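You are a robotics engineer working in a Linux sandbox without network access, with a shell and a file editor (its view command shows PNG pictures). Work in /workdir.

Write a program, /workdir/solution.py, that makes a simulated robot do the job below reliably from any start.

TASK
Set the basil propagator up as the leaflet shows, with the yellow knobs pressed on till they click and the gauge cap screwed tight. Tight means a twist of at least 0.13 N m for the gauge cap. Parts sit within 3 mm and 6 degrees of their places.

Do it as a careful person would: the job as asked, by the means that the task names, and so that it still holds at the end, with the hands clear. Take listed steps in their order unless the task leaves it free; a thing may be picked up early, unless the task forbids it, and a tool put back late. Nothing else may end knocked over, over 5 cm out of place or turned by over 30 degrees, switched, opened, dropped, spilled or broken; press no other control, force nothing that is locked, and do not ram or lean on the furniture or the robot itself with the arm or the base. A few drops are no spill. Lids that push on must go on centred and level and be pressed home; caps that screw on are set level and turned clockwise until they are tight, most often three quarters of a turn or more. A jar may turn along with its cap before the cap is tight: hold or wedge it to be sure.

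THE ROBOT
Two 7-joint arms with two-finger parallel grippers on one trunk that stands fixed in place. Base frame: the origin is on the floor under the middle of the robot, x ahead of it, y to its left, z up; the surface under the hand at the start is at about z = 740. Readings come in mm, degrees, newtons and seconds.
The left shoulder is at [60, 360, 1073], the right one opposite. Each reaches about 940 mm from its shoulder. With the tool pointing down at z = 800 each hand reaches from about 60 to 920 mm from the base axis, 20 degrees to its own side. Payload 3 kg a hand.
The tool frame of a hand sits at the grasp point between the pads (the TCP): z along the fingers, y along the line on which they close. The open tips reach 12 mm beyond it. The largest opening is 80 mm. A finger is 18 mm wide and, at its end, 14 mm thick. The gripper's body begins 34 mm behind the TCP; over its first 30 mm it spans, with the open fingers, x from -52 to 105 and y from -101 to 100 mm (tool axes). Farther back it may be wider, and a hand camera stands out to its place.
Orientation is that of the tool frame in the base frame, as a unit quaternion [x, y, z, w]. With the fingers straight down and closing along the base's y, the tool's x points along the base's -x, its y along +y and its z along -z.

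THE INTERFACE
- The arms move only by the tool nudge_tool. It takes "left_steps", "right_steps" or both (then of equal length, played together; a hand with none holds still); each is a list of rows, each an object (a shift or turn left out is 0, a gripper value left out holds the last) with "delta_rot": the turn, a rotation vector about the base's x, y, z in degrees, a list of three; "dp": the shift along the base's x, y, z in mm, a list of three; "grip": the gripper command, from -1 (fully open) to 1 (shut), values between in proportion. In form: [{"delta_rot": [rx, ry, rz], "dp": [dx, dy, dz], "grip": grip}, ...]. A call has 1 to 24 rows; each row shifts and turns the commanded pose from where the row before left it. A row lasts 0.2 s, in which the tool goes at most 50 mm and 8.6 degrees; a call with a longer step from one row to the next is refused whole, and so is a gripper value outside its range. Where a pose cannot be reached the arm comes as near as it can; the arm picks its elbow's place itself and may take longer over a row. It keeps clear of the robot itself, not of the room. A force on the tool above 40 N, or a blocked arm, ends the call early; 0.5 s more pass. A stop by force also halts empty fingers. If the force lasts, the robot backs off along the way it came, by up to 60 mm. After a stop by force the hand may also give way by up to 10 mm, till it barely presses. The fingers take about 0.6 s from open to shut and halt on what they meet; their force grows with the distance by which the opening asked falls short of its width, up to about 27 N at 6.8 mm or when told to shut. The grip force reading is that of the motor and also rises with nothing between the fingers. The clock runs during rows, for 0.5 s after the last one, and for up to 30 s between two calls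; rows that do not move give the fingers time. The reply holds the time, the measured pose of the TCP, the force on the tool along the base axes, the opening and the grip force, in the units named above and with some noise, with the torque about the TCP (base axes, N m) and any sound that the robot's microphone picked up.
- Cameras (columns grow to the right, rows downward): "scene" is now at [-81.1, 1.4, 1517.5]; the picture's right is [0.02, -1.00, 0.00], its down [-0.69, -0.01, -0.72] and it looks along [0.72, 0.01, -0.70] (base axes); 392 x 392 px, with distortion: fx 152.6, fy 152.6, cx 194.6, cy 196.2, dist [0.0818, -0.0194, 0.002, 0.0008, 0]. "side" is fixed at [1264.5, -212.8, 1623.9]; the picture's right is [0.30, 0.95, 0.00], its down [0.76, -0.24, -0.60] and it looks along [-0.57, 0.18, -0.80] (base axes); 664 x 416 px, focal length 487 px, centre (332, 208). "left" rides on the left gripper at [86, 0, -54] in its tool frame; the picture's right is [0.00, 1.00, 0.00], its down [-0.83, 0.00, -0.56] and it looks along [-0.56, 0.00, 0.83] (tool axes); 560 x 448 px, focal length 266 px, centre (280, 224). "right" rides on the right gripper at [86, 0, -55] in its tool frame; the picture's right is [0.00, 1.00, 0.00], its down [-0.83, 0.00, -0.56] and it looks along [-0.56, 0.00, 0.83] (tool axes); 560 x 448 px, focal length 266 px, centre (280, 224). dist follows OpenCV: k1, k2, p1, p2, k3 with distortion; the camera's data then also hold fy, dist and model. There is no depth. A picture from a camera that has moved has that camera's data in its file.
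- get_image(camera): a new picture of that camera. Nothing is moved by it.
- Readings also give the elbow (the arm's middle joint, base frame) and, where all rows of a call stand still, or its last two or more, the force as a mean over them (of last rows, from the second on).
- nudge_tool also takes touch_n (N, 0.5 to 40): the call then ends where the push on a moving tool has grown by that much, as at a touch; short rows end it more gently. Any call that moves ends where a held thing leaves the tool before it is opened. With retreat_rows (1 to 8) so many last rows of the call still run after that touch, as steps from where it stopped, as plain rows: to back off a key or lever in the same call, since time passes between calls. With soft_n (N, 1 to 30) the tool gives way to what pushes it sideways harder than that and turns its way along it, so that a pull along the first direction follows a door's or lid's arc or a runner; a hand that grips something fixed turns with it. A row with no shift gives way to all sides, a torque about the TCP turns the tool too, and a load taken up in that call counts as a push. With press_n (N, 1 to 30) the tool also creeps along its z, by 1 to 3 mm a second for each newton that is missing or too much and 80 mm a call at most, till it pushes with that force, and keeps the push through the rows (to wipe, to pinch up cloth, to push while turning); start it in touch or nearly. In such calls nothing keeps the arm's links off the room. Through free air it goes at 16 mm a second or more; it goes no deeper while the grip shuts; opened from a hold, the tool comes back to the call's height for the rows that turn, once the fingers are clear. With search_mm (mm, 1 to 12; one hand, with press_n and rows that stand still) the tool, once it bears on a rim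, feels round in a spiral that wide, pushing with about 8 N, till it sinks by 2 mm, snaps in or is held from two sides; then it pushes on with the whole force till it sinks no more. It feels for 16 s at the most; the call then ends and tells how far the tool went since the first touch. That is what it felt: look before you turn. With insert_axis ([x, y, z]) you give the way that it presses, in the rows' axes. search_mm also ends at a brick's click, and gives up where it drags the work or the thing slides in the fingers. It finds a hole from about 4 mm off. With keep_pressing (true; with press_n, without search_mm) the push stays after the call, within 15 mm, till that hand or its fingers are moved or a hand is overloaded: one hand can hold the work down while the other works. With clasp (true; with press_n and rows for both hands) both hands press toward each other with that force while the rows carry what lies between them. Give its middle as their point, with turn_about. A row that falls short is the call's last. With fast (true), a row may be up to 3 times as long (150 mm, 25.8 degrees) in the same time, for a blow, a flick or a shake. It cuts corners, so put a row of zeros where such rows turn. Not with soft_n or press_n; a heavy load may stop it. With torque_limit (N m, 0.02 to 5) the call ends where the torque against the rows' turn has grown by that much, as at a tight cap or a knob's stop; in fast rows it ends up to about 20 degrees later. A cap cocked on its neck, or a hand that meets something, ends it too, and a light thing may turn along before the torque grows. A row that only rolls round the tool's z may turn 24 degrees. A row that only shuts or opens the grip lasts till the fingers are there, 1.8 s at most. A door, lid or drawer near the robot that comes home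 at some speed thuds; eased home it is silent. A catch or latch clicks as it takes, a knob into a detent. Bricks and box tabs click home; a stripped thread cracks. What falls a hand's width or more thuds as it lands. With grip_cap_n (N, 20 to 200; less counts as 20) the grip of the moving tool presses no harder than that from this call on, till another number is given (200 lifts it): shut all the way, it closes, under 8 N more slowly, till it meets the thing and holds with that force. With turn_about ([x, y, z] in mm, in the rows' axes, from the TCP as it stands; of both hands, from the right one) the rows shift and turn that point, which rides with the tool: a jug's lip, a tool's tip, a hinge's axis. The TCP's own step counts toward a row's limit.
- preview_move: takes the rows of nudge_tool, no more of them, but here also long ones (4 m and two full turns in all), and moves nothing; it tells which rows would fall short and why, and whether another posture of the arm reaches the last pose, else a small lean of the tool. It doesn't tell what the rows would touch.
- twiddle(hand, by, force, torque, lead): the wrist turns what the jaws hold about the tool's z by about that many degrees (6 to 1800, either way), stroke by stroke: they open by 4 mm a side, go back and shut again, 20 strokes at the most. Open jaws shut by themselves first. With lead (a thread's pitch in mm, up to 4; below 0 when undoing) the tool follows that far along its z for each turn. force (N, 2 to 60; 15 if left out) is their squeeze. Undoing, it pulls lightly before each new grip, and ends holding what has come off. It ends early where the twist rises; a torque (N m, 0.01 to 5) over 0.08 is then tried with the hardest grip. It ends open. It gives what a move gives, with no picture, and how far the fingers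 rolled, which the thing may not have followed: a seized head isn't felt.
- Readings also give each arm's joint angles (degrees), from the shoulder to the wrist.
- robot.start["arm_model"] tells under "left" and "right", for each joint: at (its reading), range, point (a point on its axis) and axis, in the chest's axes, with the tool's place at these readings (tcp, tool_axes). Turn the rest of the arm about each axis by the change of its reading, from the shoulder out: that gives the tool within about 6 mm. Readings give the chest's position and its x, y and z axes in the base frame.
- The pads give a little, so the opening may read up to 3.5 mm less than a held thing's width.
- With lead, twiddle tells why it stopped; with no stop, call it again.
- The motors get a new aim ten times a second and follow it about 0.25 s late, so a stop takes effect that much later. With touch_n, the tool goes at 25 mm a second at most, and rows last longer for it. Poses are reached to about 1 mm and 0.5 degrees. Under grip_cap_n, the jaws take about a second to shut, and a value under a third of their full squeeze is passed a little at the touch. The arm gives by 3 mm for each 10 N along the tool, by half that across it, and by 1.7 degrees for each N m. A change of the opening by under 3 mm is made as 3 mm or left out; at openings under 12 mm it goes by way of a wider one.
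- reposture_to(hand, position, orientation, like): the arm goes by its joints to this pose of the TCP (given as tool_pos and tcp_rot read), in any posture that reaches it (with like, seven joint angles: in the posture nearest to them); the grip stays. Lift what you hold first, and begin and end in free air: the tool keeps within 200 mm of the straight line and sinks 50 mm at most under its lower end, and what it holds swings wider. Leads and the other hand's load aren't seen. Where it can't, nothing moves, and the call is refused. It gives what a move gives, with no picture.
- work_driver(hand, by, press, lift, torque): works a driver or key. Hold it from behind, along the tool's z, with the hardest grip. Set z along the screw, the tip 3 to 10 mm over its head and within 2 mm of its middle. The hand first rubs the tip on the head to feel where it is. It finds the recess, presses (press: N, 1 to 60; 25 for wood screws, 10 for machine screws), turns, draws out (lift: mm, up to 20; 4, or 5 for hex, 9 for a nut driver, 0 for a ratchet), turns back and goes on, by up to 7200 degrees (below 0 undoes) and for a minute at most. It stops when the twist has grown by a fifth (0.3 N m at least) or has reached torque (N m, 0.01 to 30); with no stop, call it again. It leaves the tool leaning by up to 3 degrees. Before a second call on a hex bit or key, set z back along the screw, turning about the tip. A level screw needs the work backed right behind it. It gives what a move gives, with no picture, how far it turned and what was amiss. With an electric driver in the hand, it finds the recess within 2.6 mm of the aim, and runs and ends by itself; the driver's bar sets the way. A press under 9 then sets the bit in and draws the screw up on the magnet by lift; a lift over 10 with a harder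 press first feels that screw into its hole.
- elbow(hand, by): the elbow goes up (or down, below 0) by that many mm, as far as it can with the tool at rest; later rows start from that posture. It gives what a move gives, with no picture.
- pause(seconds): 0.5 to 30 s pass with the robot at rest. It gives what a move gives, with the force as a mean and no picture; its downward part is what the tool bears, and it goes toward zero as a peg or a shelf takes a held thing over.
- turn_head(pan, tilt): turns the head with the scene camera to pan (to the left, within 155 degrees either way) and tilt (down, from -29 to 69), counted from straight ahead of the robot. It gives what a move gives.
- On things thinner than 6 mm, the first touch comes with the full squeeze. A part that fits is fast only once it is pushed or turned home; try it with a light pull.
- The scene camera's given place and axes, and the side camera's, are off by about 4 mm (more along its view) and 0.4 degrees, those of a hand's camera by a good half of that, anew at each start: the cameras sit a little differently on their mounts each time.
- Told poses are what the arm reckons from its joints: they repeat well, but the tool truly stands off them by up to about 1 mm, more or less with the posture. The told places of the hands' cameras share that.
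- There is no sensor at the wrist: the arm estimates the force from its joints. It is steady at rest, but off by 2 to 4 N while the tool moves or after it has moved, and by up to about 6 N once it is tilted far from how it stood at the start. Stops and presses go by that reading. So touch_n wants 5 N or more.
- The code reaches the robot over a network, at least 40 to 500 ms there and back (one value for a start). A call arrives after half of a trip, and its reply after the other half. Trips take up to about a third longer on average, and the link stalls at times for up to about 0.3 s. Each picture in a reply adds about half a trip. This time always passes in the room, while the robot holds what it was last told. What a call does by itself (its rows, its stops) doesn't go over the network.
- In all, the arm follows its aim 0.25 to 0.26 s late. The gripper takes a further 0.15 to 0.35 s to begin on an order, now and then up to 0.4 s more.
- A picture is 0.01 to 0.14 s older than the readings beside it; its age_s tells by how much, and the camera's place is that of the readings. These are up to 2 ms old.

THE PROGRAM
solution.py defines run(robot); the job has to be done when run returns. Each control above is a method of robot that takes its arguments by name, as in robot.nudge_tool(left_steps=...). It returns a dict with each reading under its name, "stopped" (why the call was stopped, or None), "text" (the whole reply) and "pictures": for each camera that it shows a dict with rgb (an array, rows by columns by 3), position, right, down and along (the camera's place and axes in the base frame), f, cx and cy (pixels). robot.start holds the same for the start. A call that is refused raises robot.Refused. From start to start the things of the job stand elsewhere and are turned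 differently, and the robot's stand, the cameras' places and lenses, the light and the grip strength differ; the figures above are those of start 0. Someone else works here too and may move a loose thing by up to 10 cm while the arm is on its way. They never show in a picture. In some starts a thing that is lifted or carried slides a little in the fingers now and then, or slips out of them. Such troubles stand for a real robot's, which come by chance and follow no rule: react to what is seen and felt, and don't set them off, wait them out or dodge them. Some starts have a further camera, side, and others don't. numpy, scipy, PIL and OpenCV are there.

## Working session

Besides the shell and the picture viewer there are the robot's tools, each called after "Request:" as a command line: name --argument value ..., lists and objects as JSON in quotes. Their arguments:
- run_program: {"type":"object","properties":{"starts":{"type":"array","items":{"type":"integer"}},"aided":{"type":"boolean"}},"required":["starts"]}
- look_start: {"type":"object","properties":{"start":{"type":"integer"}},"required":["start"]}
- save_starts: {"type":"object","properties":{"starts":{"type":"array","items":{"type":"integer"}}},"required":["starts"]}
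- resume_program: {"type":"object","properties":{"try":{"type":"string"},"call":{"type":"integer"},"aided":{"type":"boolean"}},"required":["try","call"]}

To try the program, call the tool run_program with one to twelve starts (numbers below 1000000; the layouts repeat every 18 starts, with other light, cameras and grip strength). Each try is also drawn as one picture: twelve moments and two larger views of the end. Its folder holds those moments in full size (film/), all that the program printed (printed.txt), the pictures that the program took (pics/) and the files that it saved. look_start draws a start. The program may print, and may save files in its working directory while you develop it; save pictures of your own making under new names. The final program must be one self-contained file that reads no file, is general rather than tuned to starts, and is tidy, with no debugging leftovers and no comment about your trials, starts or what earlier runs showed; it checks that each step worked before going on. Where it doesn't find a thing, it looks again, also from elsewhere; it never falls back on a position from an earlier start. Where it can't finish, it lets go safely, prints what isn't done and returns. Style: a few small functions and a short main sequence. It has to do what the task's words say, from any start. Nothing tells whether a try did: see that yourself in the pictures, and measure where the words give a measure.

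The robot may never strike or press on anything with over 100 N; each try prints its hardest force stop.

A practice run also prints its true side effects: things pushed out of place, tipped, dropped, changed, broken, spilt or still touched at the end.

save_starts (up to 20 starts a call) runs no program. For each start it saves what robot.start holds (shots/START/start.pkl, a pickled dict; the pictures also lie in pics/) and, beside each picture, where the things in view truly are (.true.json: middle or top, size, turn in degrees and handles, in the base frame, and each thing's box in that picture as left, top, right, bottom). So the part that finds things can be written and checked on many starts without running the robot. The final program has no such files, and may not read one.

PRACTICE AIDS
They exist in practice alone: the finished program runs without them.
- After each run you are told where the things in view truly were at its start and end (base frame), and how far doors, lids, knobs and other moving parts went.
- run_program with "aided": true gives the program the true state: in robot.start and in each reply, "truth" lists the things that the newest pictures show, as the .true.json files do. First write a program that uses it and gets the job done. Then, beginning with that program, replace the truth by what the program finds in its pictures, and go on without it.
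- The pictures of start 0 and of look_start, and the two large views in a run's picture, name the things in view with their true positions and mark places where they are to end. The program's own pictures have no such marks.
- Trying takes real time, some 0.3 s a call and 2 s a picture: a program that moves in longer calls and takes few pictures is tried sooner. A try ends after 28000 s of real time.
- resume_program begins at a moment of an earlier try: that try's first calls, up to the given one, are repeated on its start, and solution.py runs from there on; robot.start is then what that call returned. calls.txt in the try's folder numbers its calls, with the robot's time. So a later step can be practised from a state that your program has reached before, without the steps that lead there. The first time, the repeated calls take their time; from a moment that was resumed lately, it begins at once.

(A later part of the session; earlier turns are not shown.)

```bash
cd /workdir && cat src/d_hand.py
```

```text
# ---------------------------------------------------------------- the hands

FINGERS_DOWN = np.diag([-1.0, 1.0, -1.0])
CAMERA = np.array([86.0, 0.0, -54.0])
TRAVEL = 910.0      # height of the TCP at which the empty hand clears everything
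ELBOW_UP = [0, 0, 0, 135, 0, 50, 0]
SLIP = 'left the tool'
TABLE_FRONT = 520.0
LEAFLET = 925.0     # from here on the table is left to the leaflet, which leans back


def tool_axes(yaw, lean):
    """The fingers point down, leant by `lean` toward the heading `yaw`; the camera trails."""
    return turn(z=yaw) @ turn(y=-lean) @ FINGERS_DOWN


def short_rows(row):
    """A row cut into as many as the robot's limits ask for."""
    count = int(max(np.linalg.norm(row.get('dp', 0)) / 49, np.linalg.norm(row.get('delta_rot', 0)) / 8.5)) + 1
    return [{key: value if key == 'grip' else np.divide(value, count).tolist() for key, value in row.items()}] * count


class Hand:
    """One arm with its gripper and camera."""

    def __init__(self, robot, side):
        self.robot, self.side, self.reading = robot, side, robot.start
        self.sign = 1 if side == 'left' else -1
        self.shoulder = np.add(robot.start['chest position'], robot.start['arm_model'][side]['point'][0])
        self.mount, self.load, self.sounds = np.zeros(6), None, ''
        self.yaw, self.lean = self.bearing()

    def read(self, name):
        return self.reading[f'{self.side}_{name}']

    @property
    def tcp(self):
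        return np.array(self.read('tool_pos'))

    @property
    def axes(self):
        return Rotation.from_quat(self.read('tcp_rot')).as_matrix()

    @property
    def opening(self):
        return self.read('gripper_width')

    def heading(self, point):
        return direction(point[:2] - self.shoulder[:2])

    def bearing(self, axes=None):
        """The heading of the tool, counted within the wrist's range, and its lean."""
        axes = self.axes if axes is None else axes
        return self.unwound(direction(axes[:, 1]) - 90, self.tcp), np.degrees(np.arcsin(-axes[2, 0]))

    def unwound(self, yaw, point):
        centre = self.heading(point) - 50 * self.sign
        return centre + wrap(yaw - centre)

    def spare_reach(self, point, axes):
        """By how much the arm could stretch further at this pose of the tool."""
        arm = point - 207 * axes[:, 2] - self.shoulder
        along = arm @ axes[:, 2]
        return 712 - np.hypot(along, np.sqrt(arm @ arm - along ** 2) - 88)

    def within_reach(self, point, axes, margin=-4):
        return point + turn(z=self.heading(point))[:, 0] * min(0.0, self.spare_reach(point, axes) - margin)

    def yaws(self, point, step=10):
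        """Headings of the tool that the wrist allows at a point."""
        return self.heading(point) + self.sign * np.arange(-190, 91, step)

    def note(self, reading):
        """Keep a reading and its sounds; returns why the arm stopped, if it did."""
        self.reading = reading
        self.sounds += ' '.join(line for line in reading['text'].splitlines() if 'heard' in line)
        if self.load and (self.opening < 2 or SLIP in (reading['stopped'] or '')):
            self.check_load()
        return reading['stopped']

    def run(self, rows, **options):
        rows = [short for row in rows for short in short_rows(row)]
        for first in range(0, len(rows), 24):
            stopped = self.note(self.robot.nudge_tool(**{f'{self.side}_steps': rows[first:first + 24]}, **options))
            if stopped:
                return stopped
        return None

    def rows(self, path):
        """The rows that lead through a list of (TCP, axes)."""
        path = [(self.tcp, self.axes)] + path
        return [{'dp': (b - a).tolist(), 'delta_rot': Rotation.from_matrix(s @ r.T).as_rotvec(degrees=True).tolist()}
                for (a, r), (b, s) in zip(path, path[1:])]

    def path(self, start, end, shares):
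        """Poses between two (x, y, z, yaw, lean); the way bends inward where the arm is too short."""
        ways = [start + share * (end - start) for share in shares]
        return [(self.within_reach(way[:3], tool_axes(*way[3:])), tool_axes(*way[3:])) for way in ways]

    def stages(self, end):
        """The way to (x, y, z, yaw, lean). A tool that leans far turns only while upright, or the wrist winds up."""
        if max(abs(self.lean), abs(end[4])) < 29:
            return [end]
        return [np.r_[self.tcp[:2], end[2], self.yaw, 0], np.r_[end[:4], 0], end]

    def reaches(self, point, yaw, lean):
        """Whether the joints allow a pose, coming from above."""
        ways = [np.r_[self.tcp[:2], TRAVEL, self.bearing()]] + self.stages(np.r_[point[:2], TRAVEL, yaw, lean])
        path = [pose for way in zip(ways, ways[1:]) for pose in self.path(*way, np.linspace(0, 1, 7))]
        rows = self.rows(path + [(point, tool_axes(yaw, lean))])
        text = self.robot.preview_move(**{f'{self.side}_steps': rows})['text']
        log('preview', point, yaw, lean, text[:200])
        return 'every row is in reach' in text

    def move(self, goal, yaw=None, lean=None, step=40.0, **options):
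        """Go straight to a pose, easing in and out."""
        start = np.r_[self.tcp, self.bearing()]
        end = np.r_[goal, self.yaw if yaw is None else yaw, self.lean if lean is None else lean]
        count = int(1.6 * max(np.linalg.norm((end - start)[:3]) / step, np.linalg.norm((end - start)[3:]) / 7.5)) + 1
        self.yaw, self.lean = end[3:]
        path = self.path(start, end, (1 - np.cos(np.pi * np.arange(1, count + 1) / count)) / 2)
        stopped = self.run(self.rows(path), **options)
        return self.move(goal, step=step, **options) if stopped and SLIP in stopped else stopped

    def go(self, goal, yaw=None, lean=None, step=40.0):
        """Move through free air."""
        stopped = self.move(goal, yaw, lean, step)
        if not stopped and np.linalg.norm(self.tcp - goal) > 3:
            stopped = self.move(goal, step=step)
        require(not stopped, f'the {self.side} hand was stopped: {stopped}')

    def travel(self, goal, yaw, lean, height=TRAVEL):
        """Go up to a height, across and down."""
        if self.tcp[2] < height - 5:
            self.go(np.r_[self.tcp[:2], height])
        for way in self.stages(np.r_[goal[:2], max(height, goal[2]), yaw, lean]):
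            self.go(way[:3], *way[3:])
        if goal[2] < height - 1:
            self.go(goal)

    def settle(self, goal, within=0.55):
        """Correct the play of the joints."""
        self.go(goal, step=10)
        for _ in range(4):
            if apart(self.tcp, goal) > within:
                self.run([{'dp': (0.7 * (goal - self.tcp)).tolist()}])
        require(apart(self.tcp, goal) < 4, f'the {self.side} arm falls short')

    def lower(self, goal, step=4.0):
        """Go down to a point or a touch; returns the height left. A leaning tool feels less finely."""
        self.move(goal, step=step, touch_n=max(6, 3 + abs(self.lean) / 8))
        return self.tcp[2] - goal[2]

    def press(self, force, rows, **options):
        """Push straight down while the rows are played."""
        return self.run(rows, press_n=force, insert_axis=[0, 0, -1], **options)

    def heard(self, *sounds):
        return any(sound in self.sounds for sound in sounds)

    def open_to(self, width):
        """Move the fingers; a stop by force takes the order back, so it is given again."""
        rows = [{'grip': float(np.clip(1 - width / 40, -1, 1))}]
        require(any(not self.run(rows) for _ in range(4)), f'the {self.side} fingers are blocked')

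    def centred(self, pose, shift):
        """A pose, moved by as much of a shift as lies along the line on which the fingers close."""
        return pose + pose_at(*self.axes[:, 1] * (shift @ self.axes[:, 1]))

    def hold(self, part, pose):
        """Note how a part lies in the fingers."""
        self.load = part, (pose[:3] - self.tcp) @ self.axes, self.axes.T @ axes_of(pose)

    @property
    def held(self):
        part, offset, axes = self.load
        return Thing(part, pose_of(self.tcp + self.axes @ offset, self.axes @ axes))

    def tool_for(self, pose):
        """The TCP, heading and lean that bring the held part to a pose."""
        yaw, lean = self.bearing(axes_of(pose) @ self.load[2].T)
        return pose[:3] - tool_axes(yaw, lean) @ self.load[1], yaw, lean

    def check_load(self):
        """Look whether the part is still in the fingers and how far it has slid; returns the view."""
        thing, self.load = self.held, None
        require(self.opening > 2, f'the {thing.part.name} is not in the fingers')
        view, shape = self.look(), squashed(thing.part, self.opening)
        slack = [0.5, 0.5, 2, 0, 2, 2] if shape.round else FREE
        fits = [fit([view], shape, thing.pose - pose_at(0, 0, slide), slack) for slide in (-5, 0, 4, 8, 12)]
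        pose, match = max(fits, key=lambda f: f[1] - 0.015 * abs(f[0][2] - thing.pose[2]))
        log('in hand', (pose[:3] - thing.pose[:3]) @ self.axes, (pose - thing.pose)[4:], round(match, 2))
        seen = match > 0.35
        shift = (pose - thing.pose)[:3] * seen
        slid = seen and (np.linalg.norm(shift) > 2.5 or not shape.round)
        self.hold(thing.part, pose if slid else self.centred(thing.pose, shift))
        require(seen, f'the {thing.part.name} is not seen in the fingers')
        return view

    def look(self):
        self.note(self.robot.pause(seconds=0.6))
        picture = self.robot.get_image(camera=self.side)['pictures'][self.side]
        return View(picture, self.tcp, self.axes, self.opening, self.mount)

    def look_from(self, camera, yaw=0.0, lean=0.0):
        self.travel(np.asarray(camera) - tool_axes(yaw, lean) @ CAMERA, yaw, lean)
        return self.look()

    def retire(self):
        self.travel(np.array([470.0, 420.0 * self.sign, 980.0]), 0.0, 0.0)

    def untwist(self):
        """Close to the shoulder the upper arm can twist round, which puts the told poses off; undo that."""
        if abs(self.read('joint angles')[2]) > 80:
            log('UNTWIST', self.side, self.read('joint angles'))
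            self.retire()
            with suppress(self.robot.Refused):
                self.note(self.robot.reposture_to(hand=self.side, position=self.read('tool_pos'),
                                                  orientation=self.read('tcp_rot'), like=ELBOW_UP))


# ---------------------------------------------------------------- room for the hand

def hand_boxes(opening):
    """Boxes (lower and upper corner) that enclose the hand, in the tool frame."""
    half = opening / 2
    fingers = [[(-9.5, -half - 15, -10), (9.5, half + 15, 12)], [(-11, -half - 21, -18), (11, half + 21, -10)],
               [(-11, -half - 26, -35), (11, half + 26, -18)]]
    body = [[(-22, -103, -60), (22, 103, -34)], [(-28, -103, -120), (28, 103, -60)], [(-53, -18, -90), (-20, 18, -46)]]
    wrist = [[(-45, -45, -150), (45, 45, -95)], [(-60, -60, -270), (60, 60, -150)]]
    camera = [[(72, -15, -88), (107, 15, -51)], [(20, -9, -102), (90, 9, -70)]]
    return np.array(fingers + body + wrist + camera)


@cache
def hull_points(part):
    """Points on the columns that enclose a part."""
    return np.vstack([ring(r, z, x, y)[::2 if r > 2 else 8] for x, y, radius, top in part.columns
                      for r, z in [(radius / 3, top)] + [(radius, z) for z in np.linspace(0, top, int(top / 6) + 2)]])


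def obstacle_points(things, near, within=170):
    points = np.vstack([np.zeros((0, 3))] + [placed(hull_points(thing.part), thing.pose) for thing in things])
    return points[np.linalg.norm(points[:, :2] - near[:2], axis=1) < within]


def gap_to(points, tcp, axes, opening):
    """The least gap between the hand and the points."""
    boxes, local = hand_boxes(opening), ((points - tcp) @ axes)[:, None]
    return np.linalg.norm(np.maximum(np.maximum(boxes[:, 0] - local, local - boxes[:, 1]), 0), axis=2).min(initial=50.0)


def clearance(tcp, axes, opening, points, floor):
    """The least gap between the hand and the points, the leaflet or, for all but the fingers, the floor."""
    body = hand_boxes(opening)[3:]
    walls = [(UP, floor), (np.array([-0.96, 0, 0.28]), 0.28 * TABLE - 0.96 * LEAFLET)]
    return min(gap_to(points, tcp, axes, opening),
               *(tcp @ normal + (body * (normal @ axes)).min(1).sum(1).min() - level for normal, level in walls))


def wrist_fits(hand, tcp, axes, points):
    """Whether the wrist of a leaning hand stays bent, and clear of the points and the floor."""
    outward = turn(z=hand.heading(tcp))[:, 0]
    hinge = np.cross(axes[:, 2], UP - outward)
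    hinge /= np.linalg.norm(hinge)
    centre = tcp - 207 * axes[:, 2] + 88 * np.cross(hinge, axes[:, 2])
    nearest = centre + np.clip((points - centre) @ hinge, -95, 95)[:, None] * hinge
    gap = np.linalg.norm(points - nearest, axis=1).min(initial=centre[2] - 95 * abs(hinge[2]) - TRAY)
    return gap > 65 and np.degrees(np.arcsin(axes[:, 2] @ outward)) < (apart(tcp, hand.shoulder) - 260) / 13


def grasp_point(part, pose, axes):
    """Where the TCP goes, so that the pads reach along the part to its grasp height and stay off the floor."""
    top, across = axes_of(pose)[:, 2], axes[:, 1]
    depth = 5 * np.hypot(top[0], top[1]) * axes[:, 2]
    pads = np.array([(x, 0, z) for x in (-9, 9) for z in (-10, 12)]) @ axes.T
    point = pose[:3] + (hold_on(part, pose)[0] - ((pads - depth) @ top).min()) * top - depth
    point += across * ((middle(part, pose) - point) @ across)
    return point + max(0, lowest(part, pose) + 2.5 - point[2] - pads[:, 2].min()) * UP


def surroundings(pose, things, within):
    """The points near a part that the hand must clear, and those of low rims, which only make a grip shallow."""
    over_pots = pose[2] > RIM and not upright(pose)
    things = [t for t in things if not (t.part is POT and apart(t.pose, pose) < 5)
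              and not (t.part is TANK and pose[2] > RIM - 40 and upright(pose))]
    rims = [t for t in things if t.part is TRAY_RIM or t.part is POT and t.pose[2] > TRAY + 16 and over_pots]
    return obstacle_points([t for t in things if t not in rims], pose, within), obstacle_points(rims, pose, within)


def grasp_headings(hand, part, pose):
    """The headings (yaw, skew) with which the fingers close on a part; a lying knob may be taken endwise or askew."""
    yaws = hand.yaws(pose)
    if upright(pose) or tilt_of(pose) >= 170:
        return [(yaw, 0) for yaw in yaws]
    turns = product((0, 90, 180, 270), (0, -30, 30)) if part is KNOB else [(0, 0), (180, 0)]
    ways = [(hand.unwound(direction(axes_of(pose)[:, 2]) + by + skew, pose), skew) for by, skew in turns]
    return [(yaw, skew) for yaw, skew in ways if yaws.min() <= yaw <= yaws.max()]


def grasps(hand, part, pose, lean, things):
    """The headings with which the leaning hand reaches a part at `pose`, as (merit, gap, yaw).

    A shallow grip will do, unless a thin part lies on its side."""
    hard, soft = surroundings(pose, things, 130 + 4 * abs(lean))
    floor = DECK_TOP if lowest(part, pose) > TRAY + 16 else TRAY + 8
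    opening, options = hold_on(part, pose)[1] + 9, [(-99.0, -99.0, 0.0)]
    for yaw, skew in grasp_headings(hand, part, pose):
        axes = tool_axes(yaw, lean)
        tcp = grasp_point(part, pose, axes)
        if hand.spare_reach(tcp, axes) > 0:
            thin = opening < 30 and 45 < tilt_of(pose) < 135 and abs(axes_of(pose)[:, 2] @ axes[:, 1]) <= 0.7
            gap = clearance(tcp, axes, opening, hard, floor)
            room = min(gap, gap_to(soft, tcp, axes, opening) + (-1.5 if thin else 4))
            twist = abs(yaw - hand.heading(pose)) / 60 + abs(skew) / 5
            options.append((min(room, 7) + 0.15 * min(room, 14) - twist, room if thin else gap, yaw))
    return options


@dataclass(order=True)
class Plan:
    """A way to get at a part. One with a stroke, which lists points of the TCP, shoves it instead of taking it."""
    merit: float = -99.0
    gap: float = -99.0
    lean: float = 0.0
    pick_yaw: float = 0.0
    place_yaw: float = 0.0
    stroke: list = field(default=None, compare=False)

    @property
    def axes(self):
        return tool_axes(self.pick_yaw, self.lean)


def plan_transfer(hand, part, source, target, things):
    """The most upright way to take a standing part from `source` to `target` with room for the hand."""
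    plans = []
    for lean in (0, 6, -6, 12, -12, 18, -18, 23, 28):
        merits, gaps, yaws = zip(*(max(grasps(hand, part, pose, lean, things)) for pose in (source, target)))
        plans.append(Plan(min(merits) + 0.3 * sum(merits) - abs(lean) / 6, min(gaps), lean, *yaws))
    return max(plans)


def awkwardness(part, pose, axes, lean):
    """How far the hand would fall short of turning a fallen part upright; None where it cannot grip it this way."""
    top = axes_of(pose)[:, 2] @ axes
    if top[2] > 0.05 and tilt_of(pose) < 120:
        return None
    if abs(top[1]) > 0.7:
        return 3 + abs(lean) / 10
    righted = direction((-top[2], -top[0]))     # the lean at which the part would be upright
    short = max(-64 - righted, righted - 30, 0)
    return short / 10 + 2 * (short > tipping_angle(part) / 2)


def rescues(hand, part, pose, things):
    """The ways to take a fallen part, the better the nearer to upright the hand can then bring it."""
    points = obstacle_points(things, pose, 400)
    for lean in range(-50, 31, 5):
        for merit, gap, yaw in grasps(hand, part, pose, lean, things):
            axes = tool_axes(yaw, lean)
            tcp, penalty = grasp_point(part, pose, axes), awkwardness(part, pose, axes, lean)
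            if gap > 1 and penalty is not None and wrist_fits(hand, tcp, axes, points):
                yield Plan(merit - penalty, gap, lean, yaw)


def plan_rescue(hand, part, pose, things):
    plans = sorted(rescues(hand, part, pose, things), reverse=True)[:12]
    return next((p for p in plans if hand.reaches(grasp_point(part, pose, p.axes), p.pick_yaw, p.lean)), Plan())


def shoves(hand, thing, way, things, home):
    """The strokes with which the shut fingers push a part along a way, the better the nearer it gets to `home`."""
    centre, across = middle(thing.part, thing.pose), np.cross(UP, way)
    body, points = placed(hull_points(thing.part), thing.pose), obstacle_points(things, centre, 400)
    ahead = (points - centre)[np.abs((points - centre) @ across) < ((body - centre) @ across).max() - 4] @ way
    length = min(100, ahead[ahead > 0].min(initial=200) - ((body - centre) @ way).max() - 10)
    if length < 20 or centre[0] + length * way[0] < TABLE_FRONT + 50:
        return
    after = max(rescues(hand, thing.part, thing.pose + pose_at(*length * way), things), default=Plan(-9))
    merit = after.merit - apart(centre + length * way, home) / 40
    for yaw, lean in product(hand.unwound(direction(way) + np.arange(0, 360, 30), centre), (-30, -15, 0, 15, 30)):
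        axes = tool_axes(yaw, lean)
        point = np.r_[centre[:2], max(TRAY + 10.5, centre[2] - 8) + 9 * abs(axes[2, 0])] - 12 * axes[:, 2]
        back = next((back for back in range(20, 90, 3) if gap_to(body, point - back * way, axes, 0) > 5), None)
        stroke = point + np.outer(np.linspace(0, length + 6, 3) - (back or 0), way)
        if back and all(hand.spare_reach(tcp, axes) > 0 and wrist_fits(hand, tcp, axes, points) for tcp in stroke):
            gap = min(clearance(tcp, axes, 0, points[points[:, 2] > TRAY + 9], TRAY + 8) for tcp in stroke)
            if gap > 2:
                ease = min(gap, 8) / 2 - 3 * abs(way @ axes[:, 1]) - abs(lean) / 30
                yield Plan(merit + ease, gap, lean, yaw, stroke=stroke)


def puttings(hand, spot, things):
    """The ways to set the held part down at a spot, as (merit, TCP, yaw, lean).

    It is stood up if the hand can turn it far enough, else laid so that it can be stood up next time."""
    part, offset, turned = hand.load
    points, steady = obstacle_points(things, spot, 400), tipping_angle(part) / 2
    for lean in (lean for lean in hand.lean + np.arange(-120, 121, 3) if -66 < lean < 35):
        tilt = tilt_of(pose_of(spot[:3], tool_axes(0, lean) @ turned))
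        if tilt > steady and abs(tilt - part.rests[1]) > (30 if part is KNOB else 20):
            continue
        for yaw in hand.yaws(spot, 20):
            axes = tool_axes(yaw, lean)
            pose = resting(part, axes @ turned, spot)
            tcp = pose[:3] - axes @ offset
            if hand.spare_reach(tcp, axes) < 10 or not wrist_fits(hand, tcp, axes, points):
                continue
            gap = clearance(tcp, axes, hand.opening + 11, points, TRAY + 8)
            if gap > 1.5:
                merit = 30 - 10 * tilt / steady - abs(yaw - hand.yaw) / 100
                if tilt > steady:
                    foot = hand.unwound(direction(-axes_of(pose)[:, 2]), spot)
                    again = tool_axes(foot, 25)
                    gap = min(gap, clearance(grasp_point(part, pose, again), again, part.width + 9, points, TRAY + 8))
                    twist = abs(abs(foot - hand.heading(spot)) - 60)
                    merit = -abs(tilt - part.rests[1]) / 5 - twist / 30 - abs(lean) / 50
                yield merit + min(gap, 7) + 0.15 * min(gap, 20), tcp, yaw, lean
```

```bash
cd /workdir && sed -n 1,270p src/e_job.py
```

```text
# ---------------------------------------------------------------- keeping track of the parts

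LOOKOUTS = {'left': [(480, 230, 1040), (660, 300, 980)], 'right': [(480, -250, 1040), (560, -380, 1000)]}
ELSEWHERE = [(0, 0, 0), (30, -60, -20), (20, 50, 0)]
# Areas of the propagator's table, with y counted from the left tray; the benches beside it hold other things.
AREAS = {'left': (540, 960, -180, 190), 'right': (TABLE_FRONT, 940, -790, -390), 'all': (TABLE_FRONT, 950, -790, 190)}
ROUND_THE_DECK = [(-130, 130), (-160, 0), (40, 60), (-130, -130)]
STOCK = {'left': (KNOB, FLOAT, CAP), 'right': (POT, SEEDLING, DOME)}
SEATS = {KNOB: [(*s, 5) for s in STUDS], FLOAT: [(0, 0, -56)], CAP: [(0, 0, 22)], POT: [(*h, -28) for h in POT_HOLES],
         SEEDLING: [(*h, -23) for h in POT_HOLES], DOME: [(*h, 6) for h in POT_HOLES]}
# The height over its seat at which a part may first touch.
ENTRY = {KNOB: 11, FLOAT: 85, CAP: 19, POT: 33, SEEDLING: 40, DOME: 43}


class Job:
    """The hands, the loose things, the deck on its tank and the parts fitted to it."""

    def __init__(self, robot):
        self.left, self.right = Hand(robot, 'left'), Hand(robot, 'right')
        self.loose, self.fixed, self.fitted = [], [], []
        self.trays, self.deck = {}, None

    def seat(self, offset):
        return pose_at(*placed(offset, self.deck))

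    def area(self, name):
        return np.add(AREAS[name], np.multiply((0, 0, 1, 1), self.trays['left'][1]))

    def on_deck(self):
        return [Thing(part, self.seat(offset)) for part, offset in self.fitted]

    def missing(self, part):
        return [offset for offset in SEATS[part] if (part, offset) not in self.fitted]

    def wanting(self, part):
        return len(self.missing(part)) - sum(thing.part is part for thing in self.loose)

    def floor(self, point):
        return DECK_TOP if all(np.abs((point[:3] - self.deck[:3]) @ axes_of(self.deck))[:2] < (115, 80)) else TRAY

    def base(self):
        return [] if self.deck is None else [Thing(TANK, self.deck - pose_at(0, 0, 60)), Thing(DECK, self.deck)]

    def rims(self):
        return [Thing(TRAY_RIM, pose) for pose in self.trays.values()]

    def obstacles(self, *but):
        return [t for t in self.loose + self.fixed + self.rims() + self.base() + self.on_deck() if t not in but]


def survey(hand, repeat=0):
    """Two pictures of the hand's side of the table; a repeated survey takes them from elsewhere."""
    shift = np.multiply(ELSEWHERE[repeat % len(ELSEWHERE)], (1, hand.sign, 1))
    return [hand.look_from(point + shift, 0, 10) for point in LOOKOUTS[hand.side]]


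def sort_out(found, wanted):
    """Choose from (match, thing) one thing a spot, so that the wanted parts match best as a set."""
    def best(part, spot):
        there = [(match, t) for match, t in found if t.part is part and apart(t.pose, spot) <= 17]
        return max(there, key=lambda f: f[0], default=(0, None))

    poses = [thing.pose for _, thing in found]
    spots = [pose for i, pose in enumerate(poses) if all(apart(pose, other) > 17 for other in poses[:i])]
    table = [[best(part, spot) for spot in spots] for part in wanted]
    rows, columns = linear_sum_assignment([[match for match, _ in row] for row in table], maximize=True)
    return [table[row][column][1] for row, column in zip(rows, columns) if table[row][column][1]]


def take_stock(job, hand, views):
    """Find the tray on this hand's side and the parts that stand on it."""
    parts, views = STOCK[hand.side], [view.without(job.on_deck()) for view in views]
    found = [(match, Thing(part, pose)) for part in parts
             for pose, match in detect(views, part, TRAY, job.area(hand.side), len(SEATS[part])) if match > 0.35]
    things = sort_out(found, [part for part in parts for _ in SEATS[part]])
    for thing in things:
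        thing.pose = fit(views, thing.part, thing.pose, [3, 3, 2, 0, 0, 0], 3)[0]
    job.loose = [t for t in job.loose if t.part not in parts] + things
    if hand.side not in job.trays:
        require(things, f'no parts are to be seen on the {hand.side}')
        centre = pose_at(*np.mean([t.pose[:2] for t in things], axis=0), TRAY)
        job.trays[hand.side] = fit(views, TRAY_RIM, centre, [20, 20, 0, 5, 0, 0], 20)[0]
    job.trays[hand.side] = fit(views, TRAY_RIM, job.trays[hand.side], [10, 10, 0, 3, 0, 0], 12)[0]


def around(point, reach):
    return point[0] - reach, point[0] + reach, point[1] - reach, point[1] + reach


def examine(job, hand, part, spot):
    """Look at a spot from several sides; a part that is there, whichever way up, is noted. Returns whether it is."""
    floor, views = job.floor(spot), []
    for yaw in hand.heading(spot) + hand.sign * np.array([20, 90, -50, -120]):
        axes = tool_axes(yaw, 10)
        point = hand.within_reach(np.r_[spot[:2], max(TRAVEL, floor + 130)] - 30 * turn(z=yaw)[:, 0], axes, 10)
        if clearance(point, axes, hand.opening, np.zeros((0, 3)), floor) > 10:
            hand.travel(point, yaw, 10.0)
            views.append(hand.look().without(job.loose + job.on_deck() + job.base() * (floor == TRAY)))
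    pose, match = locate(views, part, around(spot, 60), floor)
    right, left = job.area('all')[2:]
    found = match > 0.5 and right < middle(part, pose)[1] < left
    if found:
        job.loose.append(Thing(part, pose_at(*pose[:3]) if upright(pose) else pose))
    return found


def search(job, hand, part):
    """Look all over the table for a part that has fallen or been moved; returns whether one was found."""
    hand.untwist()
    for point in LOOKOUTS[hand.side] + [job.deck[:3] + (x, y * hand.sign, 230) for x, y in ROUND_THE_DECK]:
        view = hand.look_from(point, 0, 10).without(job.loose + job.on_deck())
        for floor, area, hidden in (TRAY, job.area('all'), job.base()), (DECK_TOP, around(job.deck, 115), []):
            pose, match = locate([view.without(hidden)], part, area, floor)
            if match > 0.55 and examine(job, hand, part, middle(part, pose)):
                return True
    return False


def recount(job, hand, misplaced):
    """Strike off the parts that are no longer where they were, then search for all that are wanting."""
    views = survey(hand)
    for thing in [t for t in job.loose if t.part in STOCK[hand.side]]:
        pose, match = fit(views, thing.part, thing.pose, SHIFT, 3)
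        if match < 0.35 or apart(pose, thing.pose) > 3:
            job.loose.remove(thing)
    job.loose += misplaced
    for part in STOCK[hand.side]:
        while job.wanting(part) > 0 and search(job, hand, part):
            pass


def circle_over(hand, pose, height, yaws):
    """Pictures from above a pose, with the hand turned to several headings."""
    hand.untwist()
    views = []
    for yaw in yaws:
        hand.travel(pose[:3] + height * UP, hand.sign * yaw, 0.0, height=max(TRAVEL, pose[2] + height))
        views.append(hand.look())
    return views


def calibrate(hand, deck, things=()):
    """Find how the hand's camera sits on its mount, from three sides of the deck; returns the deck's pose."""
    views = [view.without(things) for view in circle_over(hand, deck, 125, (60, -10, -80))]
    for reach in (10, 3):
        deck, _ = fit(views, DECK, deck, [8, 8, 0, 3, 0, 0], reach, mount_slack=np.array([3, 3, 3, 0.3, 0.3, 0.3]))
    if not all(shows(view, DECK, deck) for view in views):
        hand.mount[:] = 0
        raise Trouble('the deck is not where it was seen')
    return deck


def follow_deck(job, views):
    """Bring the deck's pose up to date, since the tank slides easily."""
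    pose, match = fit([view.without(job.on_deck()) for view in views], DECK, job.deck, FLAT, 10)
    require(match > 0.4, 'the propagator is not where it was seen')
    job.deck = pose


# ---------------------------------------------------------------- moving a part

def sight(hand, thing, yaw, lean):
    """Locate a part exactly, from two sides; ends right above it and returns the height of its top."""
    part, gone = thing.part, f'the {thing.part.name} is not where it was seen'
    side = min((yaw - 90, yaw + 90), key=lambda y: abs(y - hand.heading(thing.pose) + 50 * hand.sign))
    top = placed(hull_points(part), thing.pose)[:, 2].max()
    above = np.r_[middle(part, thing.pose)[:2], max(TRAVEL, top + 45)]
    hand.travel(hand.within_reach(above, FINGERS_DOWN, 10), side, 0.0)
    views = [hand.look()]
    pose, match = fit(views, part, thing.pose, SHIFT)
    require(match > 0.3, gone)
    hand.travel(np.r_[grasp_point(part, pose, tool_axes(yaw, lean))[:2], top + 45], yaw, lean)
    views.append(hand.look())
    thing.pose, _ = fit(views, part, pose, [3, 3, 3, 0, 0, 0])
    require(shows(views[1], part, thing.pose), gone)
    return top


def grip(hand, part, pose, width=0.0):
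    """Close the fingers on a part; they must hold it and nothing else."""
    hand.open_to(width)
    log('held', hand.opening, hand.read('grip_force'))
    require(2 < hand.opening < hold_on(part, pose)[1] + 0.8, f'the fingers did not close on the {part.name}')
    hand.hold(part, hand.centred(pose, hand.tcp - middle(part, pose)))


def pinch(hand, part, pose):
    """Close on a soft part, tighter by tiny steps, till it comes along with a small lift.

    The jaws press hard once they are asked for a millimetre less than its width."""
    point, too_wide = hand.tcp, []
    for width in part.width - np.r_[0.9, 1.0, np.arange(0.8, 3.3, 0.15)]:
        grip(hand, part, pose, width)
        hand.run([{}] * 5)
        log('pinch', round(width, 2), 0, hand.opening)
        if width - 0.9 < hand.opening < part.width - 0.7 and sum(w < hand.opening + 0.15 for w in too_wide) < 2:
            hand.go(point + 10 * UP)
            hand.check_load()
            if hand.held.pose[2] > pose[2] + 5:
                return
            too_wide.append(hand.opening)
        hand.load = None
        hand.open_to(part.width + 9)
        hand.go(point)
    raise Trouble(f'the {part.name} does not stay in the fingers')


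def pick(job, hand, thing, plan):
    """Take a part, next to the tray's rim by its top alone; returns whether the grip is a full one."""
    part, yaw, lean, width = thing.part, plan.pick_yaw, plan.lean, hold_on(thing.part, thing.pose)[1]
    job.loose.remove(thing)
    hand.open_to(width + 9)
    top, axes = sight(hand, thing, yaw, lean), tool_axes(yaw, lean)
    point, rim = grasp_point(part, thing.pose, axes), obstacle_points(job.rims(), thing.pose)
    cramped = thing.pose[2] > TRAY - 2 and min(gap_to(rim, point, axes, width + w) for w in (0, 9)) < 2
    tips = point[2] + 12 * axes[2, 2] - 9 * abs(axes[2, 0])
    hand.settle(np.r_[point[:2], top + 20])
    short = hand.lower(point + cramped * max(0, TRAY + 9 - tips) * UP, 8 if upright(thing.pose) else 5)
    require(short < 9, f'the fingers do not get round the {part.name}')
    if short > 2:
        hand.run([{'dp': [0, 0, 0.7]}])
    log('cramped', cramped, 'short', hand.tcp[2] - point[2])
    full, pose = hand.tcp[2] - point[2] < 3.5, np.r_[thing.pose[:3], yaw, thing.pose[4:]]
    if part is SEEDLING:
        pinch(hand, part, pose)
    else:
        grip(hand, part, pose, width - 6 if width > 35 else 0)
    return full


def carry(job, hand, point, yaw, lean):
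    """Take the held part over everything on the way till the TCP is at a point."""
    width, way = 115 + 3 * max(abs(lean), abs(hand.lean)), np.linspace(hand.tcp, point, 12)
    top = max(obstacle_points(job.obstacles(), spot, width)[:, 2].max(initial=TRAY) for spot in way)
    hand.travel(point, yaw, lean, height=max(point[2], top + 25 + np.linalg.norm(hand.load[1])))


def let_go(hand):
    """Open the fingers a little and lift them clear."""
    hand.load = None
    hand.open_to(hand.opening + 11)
    hand.go(np.r_[hand.tcp[:2], max(TRAVEL, hand.tcp[2] + 30)], step=20)


def set_deck(hand, goal):
    """Carry the held deck to a pose, level it, lower it and let go."""
    either_way = goal, goal + pose_at(0, 0, 0, 180)
    goal = min(either_way, key=lambda pose: abs(hand.tool_for(pose)[1] - hand.heading(pose) + 20))
    point, yaw, lean = hand.tool_for(goal)
    hand.travel(point + 38 * UP, yaw, lean, height=max(880, hand.tcp[2] + 60))
    hand.check_load()
    point, yaw, lean = hand.tool_for(goal)
    hand.go(point + 25 * UP, yaw, lean)
    hand.settle(point + 19 * UP)
    hand.lower(point - 2 * UP)
    log('deck short', hand.tcp[2] - point[2])
    let_go(hand)


def blocks(poses, points, margin):
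    """Whether points are in the way of the hand at any of the poses (TCP, axes, opening)."""
    return any(gap_to(points, *pose) < margin for pose in poses)


def put_down(job, hand, keep_free=()):
    """Set the held part down where its tray has most room and it blocks none of some poses; see how it ends up."""
    part, tray, things, options = hand.held.part, job.trays[hand.side], job.obstacles(), []
    if part is DECK:
        return set_deck(hand, pose_at(*placed(DECK_ON_TRAY, tray), tray[3] + 90))
    for spot in placed(list(product((-115, -70, -25, 20, 65, 110), (-90, -45, 0, 45, 90), [0])), tray):
```

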